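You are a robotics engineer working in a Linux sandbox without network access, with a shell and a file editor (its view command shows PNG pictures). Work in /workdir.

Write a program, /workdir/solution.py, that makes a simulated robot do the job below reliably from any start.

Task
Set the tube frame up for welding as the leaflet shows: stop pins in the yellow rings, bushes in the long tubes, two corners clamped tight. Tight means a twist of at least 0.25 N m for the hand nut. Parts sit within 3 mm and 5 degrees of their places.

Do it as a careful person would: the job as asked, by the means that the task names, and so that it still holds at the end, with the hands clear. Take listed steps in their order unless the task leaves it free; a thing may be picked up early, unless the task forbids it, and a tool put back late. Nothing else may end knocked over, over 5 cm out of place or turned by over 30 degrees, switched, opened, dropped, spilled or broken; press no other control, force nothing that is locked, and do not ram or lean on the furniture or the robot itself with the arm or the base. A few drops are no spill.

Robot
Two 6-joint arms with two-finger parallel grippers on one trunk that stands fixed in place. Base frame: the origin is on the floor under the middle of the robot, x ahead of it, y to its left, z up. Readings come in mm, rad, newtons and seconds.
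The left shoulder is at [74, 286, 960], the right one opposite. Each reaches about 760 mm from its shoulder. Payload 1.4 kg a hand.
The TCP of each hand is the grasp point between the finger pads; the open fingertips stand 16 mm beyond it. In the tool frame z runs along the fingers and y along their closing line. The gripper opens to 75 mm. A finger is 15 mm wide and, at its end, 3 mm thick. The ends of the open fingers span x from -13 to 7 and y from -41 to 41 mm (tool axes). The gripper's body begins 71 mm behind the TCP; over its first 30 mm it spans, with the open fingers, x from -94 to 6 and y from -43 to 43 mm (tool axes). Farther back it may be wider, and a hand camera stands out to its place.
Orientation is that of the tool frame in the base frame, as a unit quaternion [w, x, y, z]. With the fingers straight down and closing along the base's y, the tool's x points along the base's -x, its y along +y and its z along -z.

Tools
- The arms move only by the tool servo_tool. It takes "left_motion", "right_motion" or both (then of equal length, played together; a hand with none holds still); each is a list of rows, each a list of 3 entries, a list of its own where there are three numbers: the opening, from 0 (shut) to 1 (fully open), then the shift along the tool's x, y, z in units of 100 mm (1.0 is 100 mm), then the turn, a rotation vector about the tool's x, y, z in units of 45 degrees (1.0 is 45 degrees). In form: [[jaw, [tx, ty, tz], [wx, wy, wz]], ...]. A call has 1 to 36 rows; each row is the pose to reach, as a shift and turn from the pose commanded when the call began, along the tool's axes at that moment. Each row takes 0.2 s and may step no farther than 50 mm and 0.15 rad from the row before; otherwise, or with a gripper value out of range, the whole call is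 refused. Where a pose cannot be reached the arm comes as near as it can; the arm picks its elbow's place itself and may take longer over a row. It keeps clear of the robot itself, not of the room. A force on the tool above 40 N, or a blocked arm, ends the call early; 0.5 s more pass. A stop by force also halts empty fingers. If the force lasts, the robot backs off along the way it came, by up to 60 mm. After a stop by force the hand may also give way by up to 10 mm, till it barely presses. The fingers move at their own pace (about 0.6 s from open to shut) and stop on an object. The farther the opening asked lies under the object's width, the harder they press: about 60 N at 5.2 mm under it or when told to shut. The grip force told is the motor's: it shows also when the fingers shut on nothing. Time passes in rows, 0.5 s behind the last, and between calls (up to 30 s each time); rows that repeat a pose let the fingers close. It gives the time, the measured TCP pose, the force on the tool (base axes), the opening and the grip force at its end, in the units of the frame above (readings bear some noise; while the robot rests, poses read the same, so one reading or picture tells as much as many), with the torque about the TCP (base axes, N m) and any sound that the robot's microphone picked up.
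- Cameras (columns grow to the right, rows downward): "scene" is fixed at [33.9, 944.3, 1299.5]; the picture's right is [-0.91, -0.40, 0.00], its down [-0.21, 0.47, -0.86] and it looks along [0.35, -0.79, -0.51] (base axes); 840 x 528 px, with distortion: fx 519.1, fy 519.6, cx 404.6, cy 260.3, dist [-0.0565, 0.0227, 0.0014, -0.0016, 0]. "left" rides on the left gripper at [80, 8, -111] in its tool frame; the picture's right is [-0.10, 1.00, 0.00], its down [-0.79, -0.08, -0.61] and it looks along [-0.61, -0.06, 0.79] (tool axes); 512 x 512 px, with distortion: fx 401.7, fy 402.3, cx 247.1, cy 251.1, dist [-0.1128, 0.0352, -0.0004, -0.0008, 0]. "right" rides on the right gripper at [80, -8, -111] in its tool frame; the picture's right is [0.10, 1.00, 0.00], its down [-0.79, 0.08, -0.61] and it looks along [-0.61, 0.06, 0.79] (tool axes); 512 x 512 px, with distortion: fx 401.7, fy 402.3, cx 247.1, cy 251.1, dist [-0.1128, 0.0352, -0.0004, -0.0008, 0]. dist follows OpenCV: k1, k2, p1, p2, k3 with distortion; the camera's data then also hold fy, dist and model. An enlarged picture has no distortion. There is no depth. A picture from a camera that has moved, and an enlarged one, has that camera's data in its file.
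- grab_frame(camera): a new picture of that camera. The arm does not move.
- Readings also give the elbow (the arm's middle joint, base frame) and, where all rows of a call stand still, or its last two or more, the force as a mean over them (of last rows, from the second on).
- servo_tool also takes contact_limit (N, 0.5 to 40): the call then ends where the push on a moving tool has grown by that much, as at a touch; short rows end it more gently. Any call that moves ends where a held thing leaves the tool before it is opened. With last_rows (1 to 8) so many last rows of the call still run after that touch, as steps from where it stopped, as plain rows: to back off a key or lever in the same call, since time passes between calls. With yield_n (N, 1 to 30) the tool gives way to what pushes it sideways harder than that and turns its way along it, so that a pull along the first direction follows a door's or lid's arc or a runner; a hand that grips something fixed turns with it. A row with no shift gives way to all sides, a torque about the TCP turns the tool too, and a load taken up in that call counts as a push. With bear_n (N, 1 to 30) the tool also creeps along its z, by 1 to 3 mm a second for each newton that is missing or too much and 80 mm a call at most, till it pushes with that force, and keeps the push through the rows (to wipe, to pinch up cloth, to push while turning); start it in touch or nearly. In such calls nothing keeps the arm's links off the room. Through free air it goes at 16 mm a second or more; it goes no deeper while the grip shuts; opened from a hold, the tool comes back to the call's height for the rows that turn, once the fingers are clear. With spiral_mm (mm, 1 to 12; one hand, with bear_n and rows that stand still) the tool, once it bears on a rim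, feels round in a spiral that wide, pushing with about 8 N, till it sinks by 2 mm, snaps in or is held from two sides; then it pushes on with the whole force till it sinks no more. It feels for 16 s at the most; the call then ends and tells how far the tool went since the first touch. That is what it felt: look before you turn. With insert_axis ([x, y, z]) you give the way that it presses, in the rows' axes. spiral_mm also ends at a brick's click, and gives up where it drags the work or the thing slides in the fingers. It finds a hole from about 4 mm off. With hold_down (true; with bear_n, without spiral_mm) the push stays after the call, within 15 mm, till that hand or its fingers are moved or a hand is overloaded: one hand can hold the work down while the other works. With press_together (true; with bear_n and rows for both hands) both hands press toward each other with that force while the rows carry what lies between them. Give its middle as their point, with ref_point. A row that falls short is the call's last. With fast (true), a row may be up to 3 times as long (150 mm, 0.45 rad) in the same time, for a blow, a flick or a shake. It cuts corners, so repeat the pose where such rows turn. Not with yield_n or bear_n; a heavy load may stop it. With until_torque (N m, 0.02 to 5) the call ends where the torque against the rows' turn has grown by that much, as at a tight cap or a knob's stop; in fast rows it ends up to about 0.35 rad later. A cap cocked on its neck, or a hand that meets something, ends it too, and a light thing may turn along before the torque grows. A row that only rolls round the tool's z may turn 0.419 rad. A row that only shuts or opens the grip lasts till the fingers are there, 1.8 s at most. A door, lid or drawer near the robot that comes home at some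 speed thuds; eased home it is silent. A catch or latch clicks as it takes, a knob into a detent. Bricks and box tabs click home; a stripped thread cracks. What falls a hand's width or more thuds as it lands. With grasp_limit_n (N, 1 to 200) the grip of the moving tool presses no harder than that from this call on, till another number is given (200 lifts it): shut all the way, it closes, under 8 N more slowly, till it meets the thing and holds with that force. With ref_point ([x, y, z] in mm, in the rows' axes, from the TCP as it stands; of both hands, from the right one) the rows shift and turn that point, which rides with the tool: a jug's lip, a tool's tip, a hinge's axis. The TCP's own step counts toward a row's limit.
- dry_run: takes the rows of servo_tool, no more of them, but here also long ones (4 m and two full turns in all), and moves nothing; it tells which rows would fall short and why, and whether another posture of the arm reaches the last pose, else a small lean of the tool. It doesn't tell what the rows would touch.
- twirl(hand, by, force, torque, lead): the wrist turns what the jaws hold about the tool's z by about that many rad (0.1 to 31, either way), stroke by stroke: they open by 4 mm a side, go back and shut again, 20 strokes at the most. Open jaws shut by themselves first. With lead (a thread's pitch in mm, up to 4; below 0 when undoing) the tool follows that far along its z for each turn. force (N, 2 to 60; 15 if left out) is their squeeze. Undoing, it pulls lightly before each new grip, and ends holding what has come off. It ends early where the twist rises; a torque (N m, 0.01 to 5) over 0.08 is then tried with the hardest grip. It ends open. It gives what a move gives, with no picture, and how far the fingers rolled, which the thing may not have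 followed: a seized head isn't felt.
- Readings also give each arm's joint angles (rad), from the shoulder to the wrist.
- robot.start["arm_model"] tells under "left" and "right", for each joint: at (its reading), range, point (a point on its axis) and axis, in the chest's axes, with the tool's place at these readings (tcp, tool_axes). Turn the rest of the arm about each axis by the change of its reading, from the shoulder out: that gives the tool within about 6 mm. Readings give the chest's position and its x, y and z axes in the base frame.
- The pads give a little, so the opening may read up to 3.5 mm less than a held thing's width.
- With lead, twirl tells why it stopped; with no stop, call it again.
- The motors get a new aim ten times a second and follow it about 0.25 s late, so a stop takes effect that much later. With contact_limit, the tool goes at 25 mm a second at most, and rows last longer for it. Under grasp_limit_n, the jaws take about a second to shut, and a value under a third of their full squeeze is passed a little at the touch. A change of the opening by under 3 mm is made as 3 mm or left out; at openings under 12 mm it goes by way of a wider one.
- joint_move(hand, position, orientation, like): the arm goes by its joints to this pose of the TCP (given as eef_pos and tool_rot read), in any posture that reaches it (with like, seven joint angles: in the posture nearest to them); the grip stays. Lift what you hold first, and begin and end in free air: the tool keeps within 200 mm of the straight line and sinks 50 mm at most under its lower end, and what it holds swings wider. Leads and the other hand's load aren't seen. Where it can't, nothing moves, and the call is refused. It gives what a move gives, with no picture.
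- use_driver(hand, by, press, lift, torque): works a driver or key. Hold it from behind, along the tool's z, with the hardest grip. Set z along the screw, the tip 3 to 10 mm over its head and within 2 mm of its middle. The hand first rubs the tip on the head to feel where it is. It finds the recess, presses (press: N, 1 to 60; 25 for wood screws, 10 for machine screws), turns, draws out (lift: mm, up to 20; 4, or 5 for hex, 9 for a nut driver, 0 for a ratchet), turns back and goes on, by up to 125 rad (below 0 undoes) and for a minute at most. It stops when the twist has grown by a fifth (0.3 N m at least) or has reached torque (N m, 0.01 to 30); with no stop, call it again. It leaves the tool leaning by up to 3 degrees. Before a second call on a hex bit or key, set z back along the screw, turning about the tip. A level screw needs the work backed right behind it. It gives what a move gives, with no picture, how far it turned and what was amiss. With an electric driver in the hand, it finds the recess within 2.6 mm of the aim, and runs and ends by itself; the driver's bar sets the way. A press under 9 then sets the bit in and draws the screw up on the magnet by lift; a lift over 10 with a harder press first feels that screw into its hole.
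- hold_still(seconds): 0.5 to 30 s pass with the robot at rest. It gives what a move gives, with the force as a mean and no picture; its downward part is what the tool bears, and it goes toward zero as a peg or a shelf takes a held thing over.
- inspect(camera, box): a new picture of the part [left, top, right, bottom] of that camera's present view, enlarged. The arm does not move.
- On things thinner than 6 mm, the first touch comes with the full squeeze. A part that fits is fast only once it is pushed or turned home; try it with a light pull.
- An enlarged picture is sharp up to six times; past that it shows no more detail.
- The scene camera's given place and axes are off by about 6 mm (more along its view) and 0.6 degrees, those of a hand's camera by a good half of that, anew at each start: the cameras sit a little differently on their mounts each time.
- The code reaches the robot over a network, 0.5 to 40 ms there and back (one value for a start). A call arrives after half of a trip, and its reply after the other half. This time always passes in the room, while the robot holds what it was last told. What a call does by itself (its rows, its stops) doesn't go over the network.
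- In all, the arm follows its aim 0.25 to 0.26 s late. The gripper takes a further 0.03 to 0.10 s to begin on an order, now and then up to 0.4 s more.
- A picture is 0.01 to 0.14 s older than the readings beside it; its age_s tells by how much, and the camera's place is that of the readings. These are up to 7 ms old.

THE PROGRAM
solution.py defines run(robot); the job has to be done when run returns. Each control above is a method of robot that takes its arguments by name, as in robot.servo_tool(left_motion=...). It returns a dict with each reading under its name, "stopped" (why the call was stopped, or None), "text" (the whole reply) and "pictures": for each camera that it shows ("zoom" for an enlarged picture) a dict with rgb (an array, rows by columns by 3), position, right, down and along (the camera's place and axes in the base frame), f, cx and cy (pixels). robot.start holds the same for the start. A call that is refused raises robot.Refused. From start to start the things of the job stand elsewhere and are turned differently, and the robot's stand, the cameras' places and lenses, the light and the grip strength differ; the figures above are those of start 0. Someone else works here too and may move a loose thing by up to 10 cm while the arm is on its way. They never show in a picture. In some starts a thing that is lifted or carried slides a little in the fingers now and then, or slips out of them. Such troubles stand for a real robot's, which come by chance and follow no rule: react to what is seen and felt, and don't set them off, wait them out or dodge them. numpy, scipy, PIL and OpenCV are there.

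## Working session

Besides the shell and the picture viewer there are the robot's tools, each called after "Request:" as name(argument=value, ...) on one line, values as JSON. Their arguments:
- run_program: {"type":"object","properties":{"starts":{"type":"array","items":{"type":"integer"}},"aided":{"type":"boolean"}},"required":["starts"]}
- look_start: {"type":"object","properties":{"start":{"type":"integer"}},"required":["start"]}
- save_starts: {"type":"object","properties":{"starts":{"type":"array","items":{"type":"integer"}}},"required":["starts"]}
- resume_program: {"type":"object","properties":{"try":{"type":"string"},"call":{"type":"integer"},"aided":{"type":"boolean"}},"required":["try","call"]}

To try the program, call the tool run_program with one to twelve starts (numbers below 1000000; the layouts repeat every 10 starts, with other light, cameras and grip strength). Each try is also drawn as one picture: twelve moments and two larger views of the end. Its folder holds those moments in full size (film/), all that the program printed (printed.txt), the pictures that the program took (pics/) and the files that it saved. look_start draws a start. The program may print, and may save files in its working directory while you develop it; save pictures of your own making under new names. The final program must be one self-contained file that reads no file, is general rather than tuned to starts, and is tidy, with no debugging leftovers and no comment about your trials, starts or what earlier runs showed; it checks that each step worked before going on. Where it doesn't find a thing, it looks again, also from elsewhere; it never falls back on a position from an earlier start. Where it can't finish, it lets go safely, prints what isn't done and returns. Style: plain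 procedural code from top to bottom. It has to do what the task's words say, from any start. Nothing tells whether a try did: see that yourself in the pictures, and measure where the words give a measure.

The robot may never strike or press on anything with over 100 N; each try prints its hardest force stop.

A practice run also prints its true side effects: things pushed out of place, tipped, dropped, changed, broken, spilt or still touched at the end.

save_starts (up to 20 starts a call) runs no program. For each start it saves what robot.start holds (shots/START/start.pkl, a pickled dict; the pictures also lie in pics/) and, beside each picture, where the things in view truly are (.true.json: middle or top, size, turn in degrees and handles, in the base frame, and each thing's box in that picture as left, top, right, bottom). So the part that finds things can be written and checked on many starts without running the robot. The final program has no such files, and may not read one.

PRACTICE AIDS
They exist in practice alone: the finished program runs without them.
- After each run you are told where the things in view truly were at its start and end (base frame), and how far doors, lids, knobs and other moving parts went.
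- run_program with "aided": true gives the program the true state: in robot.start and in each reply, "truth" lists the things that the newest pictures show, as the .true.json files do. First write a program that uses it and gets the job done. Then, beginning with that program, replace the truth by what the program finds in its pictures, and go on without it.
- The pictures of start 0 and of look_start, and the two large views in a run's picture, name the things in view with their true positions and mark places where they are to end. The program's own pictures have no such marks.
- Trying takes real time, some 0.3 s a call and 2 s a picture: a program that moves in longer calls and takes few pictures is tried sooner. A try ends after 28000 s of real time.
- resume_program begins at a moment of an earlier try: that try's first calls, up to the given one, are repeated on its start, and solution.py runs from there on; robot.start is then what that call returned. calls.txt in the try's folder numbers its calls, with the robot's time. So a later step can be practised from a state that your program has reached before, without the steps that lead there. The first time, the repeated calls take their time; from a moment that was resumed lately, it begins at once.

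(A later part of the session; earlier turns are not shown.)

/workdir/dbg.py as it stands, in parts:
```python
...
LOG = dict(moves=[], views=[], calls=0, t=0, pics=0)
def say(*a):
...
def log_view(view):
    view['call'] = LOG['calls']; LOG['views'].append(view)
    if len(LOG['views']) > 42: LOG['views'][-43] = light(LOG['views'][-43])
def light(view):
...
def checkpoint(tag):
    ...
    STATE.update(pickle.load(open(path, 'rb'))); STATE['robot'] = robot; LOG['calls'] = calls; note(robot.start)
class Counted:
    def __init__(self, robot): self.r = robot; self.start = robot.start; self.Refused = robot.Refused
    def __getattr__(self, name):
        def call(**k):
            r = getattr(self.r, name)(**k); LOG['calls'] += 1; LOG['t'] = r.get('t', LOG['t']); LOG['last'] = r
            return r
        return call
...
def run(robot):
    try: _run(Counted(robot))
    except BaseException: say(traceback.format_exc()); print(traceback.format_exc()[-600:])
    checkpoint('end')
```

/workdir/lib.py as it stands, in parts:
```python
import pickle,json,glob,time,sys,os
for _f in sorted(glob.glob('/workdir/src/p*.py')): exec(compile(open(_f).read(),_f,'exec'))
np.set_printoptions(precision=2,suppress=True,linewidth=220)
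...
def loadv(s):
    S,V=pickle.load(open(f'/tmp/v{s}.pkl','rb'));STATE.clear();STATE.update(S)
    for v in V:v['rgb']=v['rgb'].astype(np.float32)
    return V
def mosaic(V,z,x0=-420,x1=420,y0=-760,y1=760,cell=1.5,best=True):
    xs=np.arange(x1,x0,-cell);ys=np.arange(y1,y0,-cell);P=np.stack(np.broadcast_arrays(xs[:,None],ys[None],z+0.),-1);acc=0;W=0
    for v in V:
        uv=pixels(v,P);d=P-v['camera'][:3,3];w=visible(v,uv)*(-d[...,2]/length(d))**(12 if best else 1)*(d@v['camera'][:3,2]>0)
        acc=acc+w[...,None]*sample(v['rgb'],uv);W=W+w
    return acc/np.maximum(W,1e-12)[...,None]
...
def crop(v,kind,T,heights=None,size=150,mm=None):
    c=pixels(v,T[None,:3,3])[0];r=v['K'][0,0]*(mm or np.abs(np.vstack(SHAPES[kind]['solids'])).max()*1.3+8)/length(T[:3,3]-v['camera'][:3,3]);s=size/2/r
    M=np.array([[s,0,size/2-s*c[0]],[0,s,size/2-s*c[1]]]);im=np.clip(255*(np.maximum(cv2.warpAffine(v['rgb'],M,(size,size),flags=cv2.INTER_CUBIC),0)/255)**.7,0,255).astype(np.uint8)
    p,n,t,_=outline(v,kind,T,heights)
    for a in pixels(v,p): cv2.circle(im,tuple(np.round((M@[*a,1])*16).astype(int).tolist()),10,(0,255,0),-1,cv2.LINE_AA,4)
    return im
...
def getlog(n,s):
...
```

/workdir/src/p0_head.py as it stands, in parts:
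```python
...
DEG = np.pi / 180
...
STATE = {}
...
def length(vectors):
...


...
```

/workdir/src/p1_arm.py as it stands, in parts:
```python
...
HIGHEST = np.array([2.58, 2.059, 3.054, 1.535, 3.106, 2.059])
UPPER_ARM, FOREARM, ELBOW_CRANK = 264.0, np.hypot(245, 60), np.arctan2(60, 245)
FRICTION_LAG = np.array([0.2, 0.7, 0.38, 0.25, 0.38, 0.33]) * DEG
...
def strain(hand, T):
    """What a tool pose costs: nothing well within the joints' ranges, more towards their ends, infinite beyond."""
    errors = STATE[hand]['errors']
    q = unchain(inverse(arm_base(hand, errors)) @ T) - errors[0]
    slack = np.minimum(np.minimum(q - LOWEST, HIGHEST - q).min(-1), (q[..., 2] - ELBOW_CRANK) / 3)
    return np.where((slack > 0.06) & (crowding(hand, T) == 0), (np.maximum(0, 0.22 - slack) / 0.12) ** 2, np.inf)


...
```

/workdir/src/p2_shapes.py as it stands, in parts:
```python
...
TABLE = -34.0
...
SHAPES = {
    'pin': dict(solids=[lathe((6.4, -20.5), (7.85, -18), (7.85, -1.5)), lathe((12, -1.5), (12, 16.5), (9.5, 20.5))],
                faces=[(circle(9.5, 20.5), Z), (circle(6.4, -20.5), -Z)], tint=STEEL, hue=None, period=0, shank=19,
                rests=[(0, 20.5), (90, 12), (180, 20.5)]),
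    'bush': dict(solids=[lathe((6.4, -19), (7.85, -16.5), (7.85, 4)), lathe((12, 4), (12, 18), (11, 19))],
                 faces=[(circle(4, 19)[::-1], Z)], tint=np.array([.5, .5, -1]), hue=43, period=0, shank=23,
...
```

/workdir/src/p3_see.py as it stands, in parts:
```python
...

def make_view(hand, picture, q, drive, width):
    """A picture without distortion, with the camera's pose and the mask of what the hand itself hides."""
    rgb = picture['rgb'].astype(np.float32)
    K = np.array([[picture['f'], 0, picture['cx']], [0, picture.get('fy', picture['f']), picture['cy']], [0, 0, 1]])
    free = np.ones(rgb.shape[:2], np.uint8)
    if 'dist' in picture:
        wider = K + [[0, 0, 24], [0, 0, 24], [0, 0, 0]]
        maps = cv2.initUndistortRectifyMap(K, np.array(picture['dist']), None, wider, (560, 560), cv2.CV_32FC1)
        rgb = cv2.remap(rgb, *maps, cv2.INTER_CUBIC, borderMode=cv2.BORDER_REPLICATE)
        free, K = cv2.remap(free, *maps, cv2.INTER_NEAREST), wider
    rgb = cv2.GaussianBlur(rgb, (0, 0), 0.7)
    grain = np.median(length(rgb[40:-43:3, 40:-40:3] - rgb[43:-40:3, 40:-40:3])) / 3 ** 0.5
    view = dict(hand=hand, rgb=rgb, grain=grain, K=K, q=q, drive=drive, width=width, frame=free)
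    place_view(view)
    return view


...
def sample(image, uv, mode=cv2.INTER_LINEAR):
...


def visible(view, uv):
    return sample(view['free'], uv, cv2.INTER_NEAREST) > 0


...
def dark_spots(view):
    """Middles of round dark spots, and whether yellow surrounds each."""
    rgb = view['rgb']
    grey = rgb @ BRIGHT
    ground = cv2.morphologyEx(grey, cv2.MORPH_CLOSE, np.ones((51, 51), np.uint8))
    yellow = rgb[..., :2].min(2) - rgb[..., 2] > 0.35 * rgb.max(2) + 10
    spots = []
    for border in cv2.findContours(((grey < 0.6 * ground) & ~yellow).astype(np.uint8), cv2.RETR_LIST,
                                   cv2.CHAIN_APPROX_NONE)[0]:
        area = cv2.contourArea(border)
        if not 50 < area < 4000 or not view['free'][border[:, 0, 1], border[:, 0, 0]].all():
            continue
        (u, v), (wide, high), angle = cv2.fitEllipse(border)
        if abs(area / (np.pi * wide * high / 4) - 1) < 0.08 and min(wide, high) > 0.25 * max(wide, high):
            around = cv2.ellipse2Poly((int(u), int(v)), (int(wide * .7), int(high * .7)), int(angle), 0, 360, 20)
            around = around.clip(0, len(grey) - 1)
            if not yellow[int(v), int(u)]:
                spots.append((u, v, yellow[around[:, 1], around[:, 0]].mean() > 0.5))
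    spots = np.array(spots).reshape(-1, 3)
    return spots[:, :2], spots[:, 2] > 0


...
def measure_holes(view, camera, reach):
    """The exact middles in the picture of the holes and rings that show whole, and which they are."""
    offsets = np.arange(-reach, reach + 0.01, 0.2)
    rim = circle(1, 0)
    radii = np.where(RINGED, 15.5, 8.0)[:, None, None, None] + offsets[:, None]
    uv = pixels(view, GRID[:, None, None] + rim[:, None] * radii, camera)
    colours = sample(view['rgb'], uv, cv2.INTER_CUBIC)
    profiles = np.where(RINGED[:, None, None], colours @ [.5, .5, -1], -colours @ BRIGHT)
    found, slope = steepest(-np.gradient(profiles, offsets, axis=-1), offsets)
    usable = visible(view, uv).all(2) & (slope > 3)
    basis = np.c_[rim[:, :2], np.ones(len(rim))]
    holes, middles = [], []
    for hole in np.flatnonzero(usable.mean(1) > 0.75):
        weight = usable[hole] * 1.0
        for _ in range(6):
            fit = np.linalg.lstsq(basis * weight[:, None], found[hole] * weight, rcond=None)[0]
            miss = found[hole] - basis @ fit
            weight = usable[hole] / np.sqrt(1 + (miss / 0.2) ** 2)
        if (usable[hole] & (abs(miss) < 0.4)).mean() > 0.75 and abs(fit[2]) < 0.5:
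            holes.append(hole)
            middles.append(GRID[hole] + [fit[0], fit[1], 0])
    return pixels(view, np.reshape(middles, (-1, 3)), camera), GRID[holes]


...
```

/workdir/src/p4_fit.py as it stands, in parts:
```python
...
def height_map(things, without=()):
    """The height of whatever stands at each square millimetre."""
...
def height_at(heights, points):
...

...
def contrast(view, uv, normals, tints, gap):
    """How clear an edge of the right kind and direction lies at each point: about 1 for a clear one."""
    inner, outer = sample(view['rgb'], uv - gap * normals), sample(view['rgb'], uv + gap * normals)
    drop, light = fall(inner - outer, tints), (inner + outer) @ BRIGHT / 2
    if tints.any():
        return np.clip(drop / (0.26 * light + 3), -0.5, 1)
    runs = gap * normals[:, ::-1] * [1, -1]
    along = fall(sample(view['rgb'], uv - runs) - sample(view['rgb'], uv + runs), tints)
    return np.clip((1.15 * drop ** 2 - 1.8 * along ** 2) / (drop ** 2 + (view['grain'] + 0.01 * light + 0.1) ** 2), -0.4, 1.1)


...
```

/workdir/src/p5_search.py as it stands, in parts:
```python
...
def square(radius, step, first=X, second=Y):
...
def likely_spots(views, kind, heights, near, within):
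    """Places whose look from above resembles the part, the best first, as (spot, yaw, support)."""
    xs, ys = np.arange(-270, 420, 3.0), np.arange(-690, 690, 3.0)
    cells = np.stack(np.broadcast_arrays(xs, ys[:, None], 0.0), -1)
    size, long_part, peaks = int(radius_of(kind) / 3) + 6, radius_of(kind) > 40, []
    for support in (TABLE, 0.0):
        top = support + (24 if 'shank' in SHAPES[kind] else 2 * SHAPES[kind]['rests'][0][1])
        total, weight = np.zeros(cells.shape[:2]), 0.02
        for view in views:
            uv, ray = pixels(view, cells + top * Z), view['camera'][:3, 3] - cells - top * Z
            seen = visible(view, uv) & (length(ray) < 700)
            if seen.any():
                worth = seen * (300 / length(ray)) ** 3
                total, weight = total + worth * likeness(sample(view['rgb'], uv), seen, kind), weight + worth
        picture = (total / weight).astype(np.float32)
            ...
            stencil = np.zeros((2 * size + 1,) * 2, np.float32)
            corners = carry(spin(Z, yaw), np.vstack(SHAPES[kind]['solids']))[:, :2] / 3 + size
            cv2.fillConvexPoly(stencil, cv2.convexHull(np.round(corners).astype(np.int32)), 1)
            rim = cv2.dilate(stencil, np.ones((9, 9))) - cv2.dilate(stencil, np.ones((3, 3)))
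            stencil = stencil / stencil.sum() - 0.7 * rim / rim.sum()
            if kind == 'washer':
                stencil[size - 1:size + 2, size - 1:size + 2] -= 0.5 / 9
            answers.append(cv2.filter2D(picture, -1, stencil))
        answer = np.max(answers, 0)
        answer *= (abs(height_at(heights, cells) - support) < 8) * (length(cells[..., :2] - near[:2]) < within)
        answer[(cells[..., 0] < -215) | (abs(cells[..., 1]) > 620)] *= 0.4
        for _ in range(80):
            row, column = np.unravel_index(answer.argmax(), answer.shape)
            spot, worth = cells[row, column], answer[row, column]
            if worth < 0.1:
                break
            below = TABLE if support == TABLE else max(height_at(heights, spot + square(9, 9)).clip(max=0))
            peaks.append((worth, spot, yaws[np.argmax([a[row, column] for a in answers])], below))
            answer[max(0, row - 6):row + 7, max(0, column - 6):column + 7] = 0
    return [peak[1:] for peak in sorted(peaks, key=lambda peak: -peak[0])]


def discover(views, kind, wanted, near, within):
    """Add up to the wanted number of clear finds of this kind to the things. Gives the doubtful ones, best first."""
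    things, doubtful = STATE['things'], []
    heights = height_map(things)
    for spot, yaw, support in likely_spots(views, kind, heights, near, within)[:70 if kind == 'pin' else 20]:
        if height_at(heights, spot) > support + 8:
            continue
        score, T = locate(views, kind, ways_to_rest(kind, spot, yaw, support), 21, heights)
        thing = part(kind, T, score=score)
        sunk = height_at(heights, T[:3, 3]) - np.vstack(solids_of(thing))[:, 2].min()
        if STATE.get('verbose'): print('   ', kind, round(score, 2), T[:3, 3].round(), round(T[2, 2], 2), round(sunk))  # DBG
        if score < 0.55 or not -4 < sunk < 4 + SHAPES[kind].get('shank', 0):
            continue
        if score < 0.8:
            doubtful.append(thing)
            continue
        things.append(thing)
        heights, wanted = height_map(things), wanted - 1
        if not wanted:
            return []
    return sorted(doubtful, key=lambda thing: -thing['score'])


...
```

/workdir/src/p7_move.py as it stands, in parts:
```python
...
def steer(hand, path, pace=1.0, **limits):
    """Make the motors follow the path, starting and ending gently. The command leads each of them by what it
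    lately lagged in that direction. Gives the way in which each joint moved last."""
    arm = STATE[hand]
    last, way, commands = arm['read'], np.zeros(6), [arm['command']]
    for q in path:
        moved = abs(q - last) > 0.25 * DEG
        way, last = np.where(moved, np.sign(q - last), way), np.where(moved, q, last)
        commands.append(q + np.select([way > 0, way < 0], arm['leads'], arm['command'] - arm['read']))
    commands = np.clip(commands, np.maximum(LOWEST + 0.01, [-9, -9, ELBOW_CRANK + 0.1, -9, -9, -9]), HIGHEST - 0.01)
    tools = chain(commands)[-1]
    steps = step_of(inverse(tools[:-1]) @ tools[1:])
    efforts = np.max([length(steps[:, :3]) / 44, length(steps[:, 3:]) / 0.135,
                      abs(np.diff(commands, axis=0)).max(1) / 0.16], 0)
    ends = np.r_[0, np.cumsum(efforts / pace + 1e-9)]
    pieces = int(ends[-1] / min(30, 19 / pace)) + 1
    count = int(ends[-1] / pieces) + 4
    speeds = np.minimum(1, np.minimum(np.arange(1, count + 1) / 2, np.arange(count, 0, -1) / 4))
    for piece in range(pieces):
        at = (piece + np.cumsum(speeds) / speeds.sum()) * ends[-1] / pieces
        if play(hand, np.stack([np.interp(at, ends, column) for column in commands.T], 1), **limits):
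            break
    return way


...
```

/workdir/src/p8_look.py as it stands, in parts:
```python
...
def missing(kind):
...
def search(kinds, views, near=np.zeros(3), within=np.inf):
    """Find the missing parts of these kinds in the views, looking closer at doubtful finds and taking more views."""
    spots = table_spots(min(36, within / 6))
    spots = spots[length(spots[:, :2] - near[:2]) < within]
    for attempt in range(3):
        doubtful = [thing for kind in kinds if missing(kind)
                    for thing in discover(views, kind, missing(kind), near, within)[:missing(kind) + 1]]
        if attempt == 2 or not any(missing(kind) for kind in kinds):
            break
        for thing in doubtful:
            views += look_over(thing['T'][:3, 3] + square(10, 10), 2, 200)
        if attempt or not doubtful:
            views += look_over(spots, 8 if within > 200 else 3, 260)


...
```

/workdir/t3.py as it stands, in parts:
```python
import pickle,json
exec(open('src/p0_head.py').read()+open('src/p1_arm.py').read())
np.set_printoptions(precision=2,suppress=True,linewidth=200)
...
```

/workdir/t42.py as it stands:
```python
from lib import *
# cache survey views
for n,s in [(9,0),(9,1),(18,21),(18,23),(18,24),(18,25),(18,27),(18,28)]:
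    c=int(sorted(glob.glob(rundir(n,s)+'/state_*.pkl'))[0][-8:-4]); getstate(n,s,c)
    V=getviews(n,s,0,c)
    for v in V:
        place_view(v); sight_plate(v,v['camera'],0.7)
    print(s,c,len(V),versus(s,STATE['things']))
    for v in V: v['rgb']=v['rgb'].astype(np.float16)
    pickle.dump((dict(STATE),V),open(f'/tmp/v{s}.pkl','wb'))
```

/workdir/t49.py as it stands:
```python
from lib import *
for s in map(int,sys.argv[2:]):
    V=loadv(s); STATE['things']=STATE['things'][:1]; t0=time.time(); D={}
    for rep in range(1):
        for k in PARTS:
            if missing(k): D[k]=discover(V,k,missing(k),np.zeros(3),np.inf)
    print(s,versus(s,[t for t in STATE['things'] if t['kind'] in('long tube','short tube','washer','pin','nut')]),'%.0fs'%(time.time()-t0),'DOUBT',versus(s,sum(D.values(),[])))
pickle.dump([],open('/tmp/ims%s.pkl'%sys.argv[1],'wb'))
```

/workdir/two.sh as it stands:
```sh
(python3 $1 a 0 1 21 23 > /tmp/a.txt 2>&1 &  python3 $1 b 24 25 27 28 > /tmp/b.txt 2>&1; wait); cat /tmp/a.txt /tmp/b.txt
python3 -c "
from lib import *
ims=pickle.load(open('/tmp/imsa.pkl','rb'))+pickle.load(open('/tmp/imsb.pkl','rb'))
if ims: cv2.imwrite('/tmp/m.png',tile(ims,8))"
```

```bash
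cd /workdir; cat > t50.py <<'E'
from lib import *
for s,c in ((23,309),(27,302),(28,1061),(28,1062)):
    L=getlog(18,s); i=[i for i,m in enumerate(L['moves']) if m['call']==c][0]; m=L['moves'][i]
    print(s,c,'read before',(L['moves'][i-1]['read']/DEG).round(1),'cmd before',(m['before']/DEG).round(1))
    k=int(m['stopped'].split('row ')[1].split()[0])
    for j in range(max(0,k-5),min(k+1,len(m['commands']))): print('  ',j+1,(m['commands'][j]/DEG).round(1))
    print('   read',(m['read']/DEG).round(1))
R=[]
for s in (21,23,24,25,27,28):
    for m in getlog(18,s)['moves']: R.append((m['commands'][:,2].min()/DEG, m['commands'][:,2].max()/DEG,abs(np.diff(np.vstack([m['before'],m['commands']])[:,2])).max()/DEG, bool(m['stopped'] and 'force' in m['stopped']), m['read'][2]/DEG, length(np.array(m['force']))))
R=np.array(R)
for lo,hi in ((0,22),(22,26),(26,30),(30,34),(34,38),(38,45),(45,60)):
    k=(R[:,0]>=lo)&(R[:,0]<hi); k2=(R[:,4]>=lo)&(R[:,4]<hi); print(lo,hi,k.sum(),'stops',R[k,3].sum(),'rest force',np.percentile(R[k2,5],[50,90,100]) if k2.any() else '')
E
python3 t50.py
```

```text
23 309 read before [ 2.  77.1 24.9 25.3 90.4  1.5] cmd before [ 1.8 76.7 27.2 24.7 90.6  1.5]
   1 [ 1.8 76.7 26.3 24.8 90.6  1.5]
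   2 [ 1.8 76.9 24.2 26.1 90.6  1.5]
   3 [ 1.8 77.8 21.5 28.1 90.6  1.5]
   4 [ 1.8 78.8 19.5 30.  90.6  1.5]
   5 [ 1.8 79.6 19.5 31.2 90.6  1.5]
   read [ 2.1 78.5 28.1 28.  90.3  1.5]
27 302 read before [ 34.4  54.4  51.1  71.9  94.5 -52.7] cmd before [ 34.3  53.3  50.6  72.2  94.7 -52.6]
   13 [ -9.3  72.7  23.3  85.9  79.5 -95.7]
   14 [-12.8  74.2  21.   87.   78.3 -99.2]
   15 [ -15.1   77.    19.5   87.4   77.5 -101.4]
   16 [ -18.    77.9   19.5   87.4   76.5 -104.2]
   17 [ -21.6   78.    19.5   87.4   75.2 -107.8]
   18 [ -24.3   78.1   19.5   87.4   74.3 -110.4]
   read [ -14.8   71.8   28.    68.4   73.1 -101.8]
28 1061 read before [-9.4 73.2 36.3 17.6 82.3 -6.3] cmd before [-9.5 74.1 34.6 18.  82.5 -6.5]
   7 [-9.5 82.5 20.2 23.9 84.3 -4.3]
   8 [-9.5 83.6 19.5 24.9 84.3 -4.2]
   9 [-9.5 84.1 19.5 25.4 84.4 -4.2]
   10 [-9.5 84.5 19.5 25.7 84.4 -4.2]
   11 [-9.5 84.7 19.5 25.9 84.4 -4.2]
   read [-9.4 81.8 27.1 21.6 83.9 -4.7]
28 1062 read before [-9.4 81.8 27.1 21.6 83.9 -4.7] cmd before [-9.4 81.8 27.1 21.6 83.9 -4.7]
   5 [-9.4 80.9 19.5 29.9 83.9 -4.7]
   6 [-9.4 81.9 19.5 30.6 83.9 -4.7]
   7 [-9.4 82.7 19.5 32.2 83.9 -4.7]
   8 [-9.4 83.6 19.5 33.5 83.9 -4.7]
   9 [-9.4 83.2 19.5 34.  83.9 -4.7]
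   10 [-9.4 82.5 19.5 34.  83.9 -4.7]
   read [-9.3 80.2 28.7 31.1 83.9 -4.7]
0 22 100 stops 4.0 rest force [2.06 4.62 5.54]
22 26 11 stops 0.0 rest force [ 3.32  6.8  11.11]
26 30 17 stops 0.0 rest force [ 3.91  8.6  12.86]
30 34 15 stops 0.0 rest force [4.89 8.54 9.62]
34 38 60 stops 0.0 rest force [ 4.75  8.32 11.43]
38 45 113 stops 0.0 rest force [ 4.25  7.37 11.17]
45 60 1187 stops 0.0 rest force [ 3.96  7.76 19.06]
```

```bash
cd /workdir; cat > t50.py <<'E'
from lib import *
R=[]
for s in (21,23,24,25,27,28):
    for m in getlog(18,s)['moves']:
        if m['commands'][:,2].min()<24*DEG or m['read'][2]<27*DEG: R.append((s,m['call'],len(m['commands']),(m['commands'][:,2]<22*DEG).sum(),m['before'][2]/DEG,m['commands'][:,2].min()/DEG,*(m['read'][1:4]/DEG),*((m['commands'][-1]-m['read'])[1:4]/DEG),*m['force'],bool(m['stopped'])))
R=np.array(R); np.set_printoptions(precision=1,linewidth=200); print(len(R)); print(R[np.r_[0:len(R):4]]); print(R[R[:,3]>4])
E
python3 t50.py | cut -c1-140 | head -70; grep -h "^309\|^ *309" runs/018_start23/calls.txt | cut -c1-300
```

```text
111
[[ 21.  673.    9.    3.   37.1  19.6  72.5  20.2  77.2   0.6  -0.7   0.4  -0.1   1.8   0.2   0. ]
 [ 24.  182.    7.    0.   38.8  28.1  70.2  25.3  63.8  -0.8   2.8  -1.5  -5.6  -2.8   0.3   0. ]
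 [ 24.  287.   11.    8.   26.8  19.5  82.7  21.2  31.7   2.1  -1.7   2.5  -4.8   2.1   1.8   0. ]
 [ 25.  486.    1.    1.   19.5  17.7  72.2  20.6  86.6   1.1  -2.9   2.4  -1.5  -1.5  -0.9   0. ]
 [ 25.  490.    1.    1.   12.9  12.3  68.   24.6  87.3   5.3 -12.3   8.1   1.4   1.2  -0.3   0. ]
 [ 25.  494.   11.    1.   11.7  20.4  54.5  39.3  80.3   0.6  -2.9   2.9   2.7   1.7   1.1   0. ]
 [ 25.  500.    1.    1.   16.3  14.7  70.   21.5  87.3   2.8  -6.8   4.9   3.4   3.2  -0.6   0. ]
 [ 25.  504.    1.    1.   12.2  12.2  64.6  30.8  86.5   8.2 -18.6  12.1   4.6   2.2  -0.2   0. ]
 [ 25.  510.    1.    1.   19.5  17.9  70.3  25.8  83.    3.2  -7.9   6.    3.1   2.1   0.1   0. ]
 [ 25.  514.    1.    1.   13.1  11.5  67.5  25.8  86.1   6.  -14.3   9.3  -1.8  -2.2  -0.5   0. ]
 [ 25.  518.   10.    1.   10.9  20.4  56.7  38.   81.5   1.2  -3.9   3.6   2.3   1.6  -0.3   0. ]
 [ 25.  524.    1.    1.   16.3  14.7  70.3  24.6  85.2   3.7  -9.9   7.    3.8   2.   -0.6   0. ]
 [ 25.  528.    1.    1.   10.8   9.8  65.7  27.6  87.8   8.3 -17.8  10.8   2.9   1.5  -0.9   0. ]
 [ 25.  534.    1.    1.   19.5  17.9  71.4  24.9  83.6   3.1  -7.    5.4  -0.7  -1.2  -0.3   0. ]
 [ 25.  538.    1.    1.   13.1  11.5  69.2  24.9  87.    5.3 -13.4   8.4   0.8   0.2  -1.9   0. ]
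 [ 25.  542.   10.    2.    8.7  20.2  57.9  36.8  81.9   1.4  -4.1   3.7   3.6   2.1   0.9   0. ]
 [ 25.  548.    1.    1.   16.3  14.7  73.6  20.3  87.9   1.5  -5.6   4.5   1.5   0.7  -0.5   0. ]
 [ 25.  552.    1.    1.    9.9   8.3  66.3  27.6  86.6   8.8 -19.3  12.2   4.5   2.2  -0.4   0. ]
 [ 25.  558.    1.    1.   19.5  17.9  71.2  27.2  82.2   3.4  -9.3   6.7  -1.1  -0.6  -2.3   0. ]
 [ 25.  562.    1.    1.   13.1  11.5  67.8  27.5  85.3   6.8 -16.   10.1   1.    0.7  -0.2   0. ]
 [ 25.  566.   11.    2.    8.5  20.1  55.3  37.5  81.3   1.6  -4.7   4.    1.9   2.6   1.3   0. ]
 [ 25.  572.    1.    1.   16.3  14.7  72.   20.8  87.5   2.3  -6.1   4.7   1.2   1.   -0.9   0. ]
 [ 25.  576.    1.    1.    9.9   8.9  65.3  27.7  87.1   9.  -18.8  11.5  -2.3  -1.1  -0.8   0. ]
 [ 25.  581.    9.    3.   22.7  21.5  66.2  26.8  83.    2.8  -5.3   4.3   1.3   0.6   0.6   0. ]
 [ 25.  585.    1.    1.   21.2  21.2  65.2  30.4  87.2   3.8  -9.2   6.6  -4.1  -2.   -1.6   0. ]
 [ 25.  589.    5.    5.   19.4  19.4  60.5  34.   88.    5.9 -14.5  10.6  -4.1  -2.2  -1.5   0. ]
 [ 28.  328.    1.    0.   25.6  27.   71.7  25.2  77.6  -1.1   1.7   9.5   0.5  -0.7  -2.8   0. ]
 [ 28.  338.   16.    4.   19.5  19.5  34.   96.4  50.1  -1.1   1.6  -0.8   4.2  -0.3  -0.1   0. ]]
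[[  23.   309.    11.     9.    27.2   19.5   78.5   28.1   28.    -2.4   -8.6    6.4    4.5    0.2    0.6    1. ]
 [  24.   287.    11.     8.    26.8   19.5   82.7   21.2   31.7    2.1   -1.7    2.5   -4.8    2.1    1.8    0. ]
 [  24.   288.    26.     8.    19.5   19.5   37.3   97.5    7.9   -1.6    0.4   -1.2    3.5    1.6   -1.5    0. ]
 [  25.   485.    18.     9.    42.2   19.5   74.4   18.3   86.6   -1.1    1.2    0.8    3.4    1.5   -0.8    0. ]
 [  25.   493.     5.     5.    11.7   11.7   58.8   28.5   88.4    7.2  -16.8    9.9   -1.8   -1.3   -1.9    0. ]
 [  25.   497.    17.     8.    33.8   19.5   71.3   21.3   84.8    1.5   -1.8    2.6    0.1    0.3    1.     0. ]
 [  25.   505.     5.     5.    12.2   12.2   58.4   30.2   87.6    7.8  -18.    11.    -0.8    0.3   -0.5    0. ]
 [  25.   509.    17.     8.    34.3   19.5   71.9   23.    84.     1.6   -3.5    3.4    4.3    2.6    0.     0. ]
 [  25.   517.     5.     5.    10.9   10.9   61.    27.    88.8    7.3  -16.1    9.8   -0.8    0.    -0.2    0. ]
 [  25.   521.    15.     8.    30.9   19.5   71.8   24.3   83.3    2.2   -4.8    4.1   -1.6   -1.2   -0.4    0. ]
 [  25.   529.     5.     5.     9.8    9.8   61.3   26.5   88.9    7.6  -16.7    9.7   -0.6   -1.8   -1.8    0. ]
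 [  25.   533.    14.     9.    29.4   19.5   71.3   26.    82.5    3.2   -6.5    4.9   -2.1   -1.4    0.2    0. ]
 [  25.   541.     5.     5.     8.7    8.7   61.3   27.3   87.6    8.4  -18.5   11.    -4.4   -2.4   -2.     0. ]
 [  25.   545.    13.     9.    27.8   19.5   74.1   21.9   84.6    1.    -2.4    2.8   -1.1   -0.8    0.     0. ]
 [  25.   553.     5.     5.     8.3    8.3   60.8   27.1   87.8    8.4  -18.8   11.     5.9    3.3   -0.1    0. ]
 [  25.   557.    13.     9.    28.5   19.5   73.2   22.6   84.2    1.3   -3.1    3.1   -2.1   -1.1   -0.7    0. ]
 [  25.   565.     5.     5.     8.5    8.5   59.5   27.2   87.7    9.   -18.7   10.9   -4.4   -1.6   -1.     0. ]
 [  25.   569.    14.     8.    27.6   19.5   71.8   25.1   82.9    2.5   -5.6    4.5   -3.4   -2.2   -0.1    0. ]
 [  25.   577.     5.     5.     8.9    8.9   61.9   26.    88.6    7.4  -17.1   10.    -3.7   -2.3   -1.9    0. ]
 [  25.   589.     5.     5.    19.4   19.4   60.5   34.    88.     5.9  -14.5   10.6   -4.1   -2.2   -1.5    0. ]
 [  27.   302.    20.     7.    50.6   19.5   71.8   28.    68.4    7.6   -8.5   19.   -12.2    3.2    2.5    1. ]
 [  28.   336.    12.     7.    29.9   19.5   71.9   24.1   75.4    0.6   -4.6   11.9   -8.6   -4.5   -5.4    0. ]
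 [  28.  1061.    11.     5.    34.6   19.5   81.8   27.1   21.6    2.9   -7.6    4.3    4.3    0.3   -2.     1. ]
 [  28.  1062.    11.     8.    27.1   19.5   80.2   28.7   31.1    1.9   -9.2    3.     8.3   -1.4   -1.2    1. ]]
309 577.5 s servo_tool
```

```bash
cd /workdir; python3 - <<'E'
import re
def edit(f,*pairs):
    p='/workdir/src/'+f; s=open(p).read()
    for a,b in pairs:
        assert a in s,(f,a); s=s.replace(a,b)
    open(p,'w').write(s)
edit('p3_see.py',
 ("    view = dict(hand=hand, rgb=rgb, grain=grain, K=K, q=q, drive=drive, width=width, frame=free)\n",
  "    view = dict(hand=hand, rgb=np.uint16(rgb.clip(0) * FINE), grain=grain, K=K, q=q, drive=drive, width=width, frame=free)\n"),
 ("def make_view(","FINE = np.float32(64)\n\n\ndef make_view("),
 ("def visible(view, uv):","def colours_at(view, uv, mode=cv2.INTER_LINEAR):\n    return sample(view['rgb'], uv, mode) / FINE\n\n\ndef visible(view, uv):"),
 ("    rgb = view['rgb']\n    grey","    rgb = view['rgb'] / FINE\n    grey"),
 ("colours = sample(view['rgb'], uv, cv2.INTER_CUBIC)","colours = colours_at(view, uv, cv2.INTER_CUBIC)"))
edit('p4_fit.py',("sample(view['rgb'], ","colours_at(view, "))
edit('p5_search.py',("sample(view['rgb'], ","colours_at(view, "),
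 ("    for support in (TABLE, 0.0):\n","""    cover = height_at(heights, cells)
    level = height_at(height_map([thing for thing in STATE['things'] if thing['kind'] != 'leaflet']), cells)
    for support in (TABLE, 0.0, 25.0):
        fit_to_bear = (abs(level - support) < 6) & (cover < support + 6) & (length(cells[..., :2] - near[:2]) < within)
        if not fit_to_bear.any():
            continue
"""),
 ("        answer = np.max(answers, 0)\n        answer *= (abs(height_at(heights, cells) - support) < 8) * (length(cells[..., :2] - near[:2]) < within)\n","        answer = np.max(answers, 0) * fit_to_bear\n"),
 ("            below = TABLE if support == TABLE else max(height_at(heights, spot + square(9, 9)).clip(max=0))\n            peaks.append((worth, spot, yaws[np.argmax([a[row, column] for a in answers])], below))\n",
  "            peaks.append((worth, spot, yaws[np.argmax([a[row, column] for a in answers])], level[row, column]))\n"),
 ("not -4 < sunk < 4 + SHAPES[kind].get('shank', 0):","not -4 < sunk < 4 + SHAPES[kind].get('shank', 0) * (support > TABLE and T[2, 2] > 0.9):"),
 ("        if score < 0.8:\n            doubtful.append(thing)\n","        if score < sure:\n            doubtful += [thing] * all(length((other['T'] - T)[:3, 3]) > 15 for other in doubtful)\n"),
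 ("def discover(views, kind, wanted, near, within):","def discover(views, kind, wanted, near, within, sure=0.8):"),
 ("        if STATE.get('verbose'): print('   ', kind, round(score, 2), T[:3, 3].round(), round(T[2, 2], 2), round(sunk))  # DBG\n",""),
 ("    return sorted(doubtful, key=lambda thing: -thing['score'])","    doubtful = [thing for thing in doubtful if height_at(heights, thing['T'][:3, 3]) < thing['T'][2, 3] + 8]\n    return sorted(doubtful, key=lambda thing: -thing['score'])"))
edit('p8_look.py',("discover(views, kind, missing(kind), near, within)[:missing(kind) + 1]]","discover(views, kind, missing(kind), near, within, sure)[:missing(kind) + 1]]"),
 ("    for attempt in range(3):\n        doubtful","    for attempt, sure in enumerate((0.8, 0.78, 0.7)):\n        doubtful"))
edit('p1_arm.py',("(q[..., 2] - ELBOW_CRANK) / 3)","(q[..., 2] - ELBOW_CRANK - 0.16) / 2.5)"),
 ("UPPER_ARM, FOREARM,","UPPER_ARM, FOREARM,"))
edit('p7_move.py',("ELBOW_CRANK + 0.1,","ELBOW_CRANK + 0.22,"))
s=open('dbg.py').read()
s=s.replace("len(LOG['views']) > 42: LOG['views'][-43] = light(LOG['views'][-43])","len(LOG['views']) > 2: LOG['views'][-3] = light(LOG['views'][-3])")
s=s.replace("            r = getattr(self.r, name)(**k);","            if time.time() - T0 > CAP[0] or LOG['calls'] > CAP[1]: raise KeyboardInterrupt('cap')\n            r = getattr(self.r, name)(**k);")
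s=s.replace("class Counted:","T0 = time.time(); CAP = [3600, 1100]\nclass Counted:")
s=s.replace("    checkpoint('end')","    checkpoint('end')\n    import resource; say('memory', resource.getrusage(0).ru_maxrss // 1000, 'cpu', time.process_time(), 'real', time.time() - T0)")
open('dbg.py','w').write(s)
s=open('lib.py').read()
s=s.replace("    for v in V:v['rgb']=v['rgb'].astype(np.float32)\n","").replace("cv2.warpAffine(v['rgb'],","cv2.warpAffine(v['rgb']/FINE,").replace("sample(v['rgb'],uv)","colours_at(v,uv)")
open('lib.py','w').write(s)
s=open('t42.py').read().replace("    for v in V: v['rgb']=v['rgb'].astype(np.float16)\n",""); open('t42.py','w').write(s)
E
python3 t42.py > /dev/null; bash two.sh t49.py | sed 's/long.*washe/washe/' | cut -c1-220; echo "def assemble(): pass" > r.py; python3 build.py r.py
```

```text
0 washe 0.92:2 1.01:(27,-409) | pin 0.99:1 0.92:1 0.94:1 0.95:2 0.89:2 0.90:0 0.92:2L-0.0 0.82:1L-0.0 23s DOUBT 
1 washe 0.98:1 1.01:(-19,-205) | pin 0.91:1 0.97:1 0.99:1 0.94:1 0.92:1 0.87:1 0.93:1 39s DOUBT pin 0.76:1L-0.0
21 washe 0.96:1 0.97:(-19,-204) | pin 1.03:0 1.01:1 0.95:1 0.89:0 0.95:2 0.99:1 0.87:1 43s DOUBT pin 0.66:1L0.0
23 washe 0.82:(-184,-306) 1.01:1 | pin 0.92:1 0.94:1 0.93:3 0.88:1L0.0 0.92:1 0.93:0 0.82:1 44s DOUBT pin 0.78:0L0.0 0.68:(395,218)L0.0 0.57:(-160,-349)L-0.0
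24 washe 1.04:1 0.99:(-113,-294) | pin 0.92:0 0.84:1 0.90:0 0.97:0 0.92:1 0.98:0 0.90:2 0.89:0 25s DOUBT 
25 washe 0.99:1 1.00:(-35,-314) | pin 0.94:2 0.97:2 0.99:0 1.03:0 1.03:1 0.88:1 0.83:0 0.95:1 27s DOUBT 
27 washe 0.99:1 0.94:(244,-328) | pin 1.00:1 0.96:1 0.91:1 0.97:0 0.96:1 1.00:0 0.93:0 0.88:0 22s DOUBT 
28 washe 0.68:(-101,105) 0.67:(302,-295) 0.65:(-111,-356)
1651 lines
```

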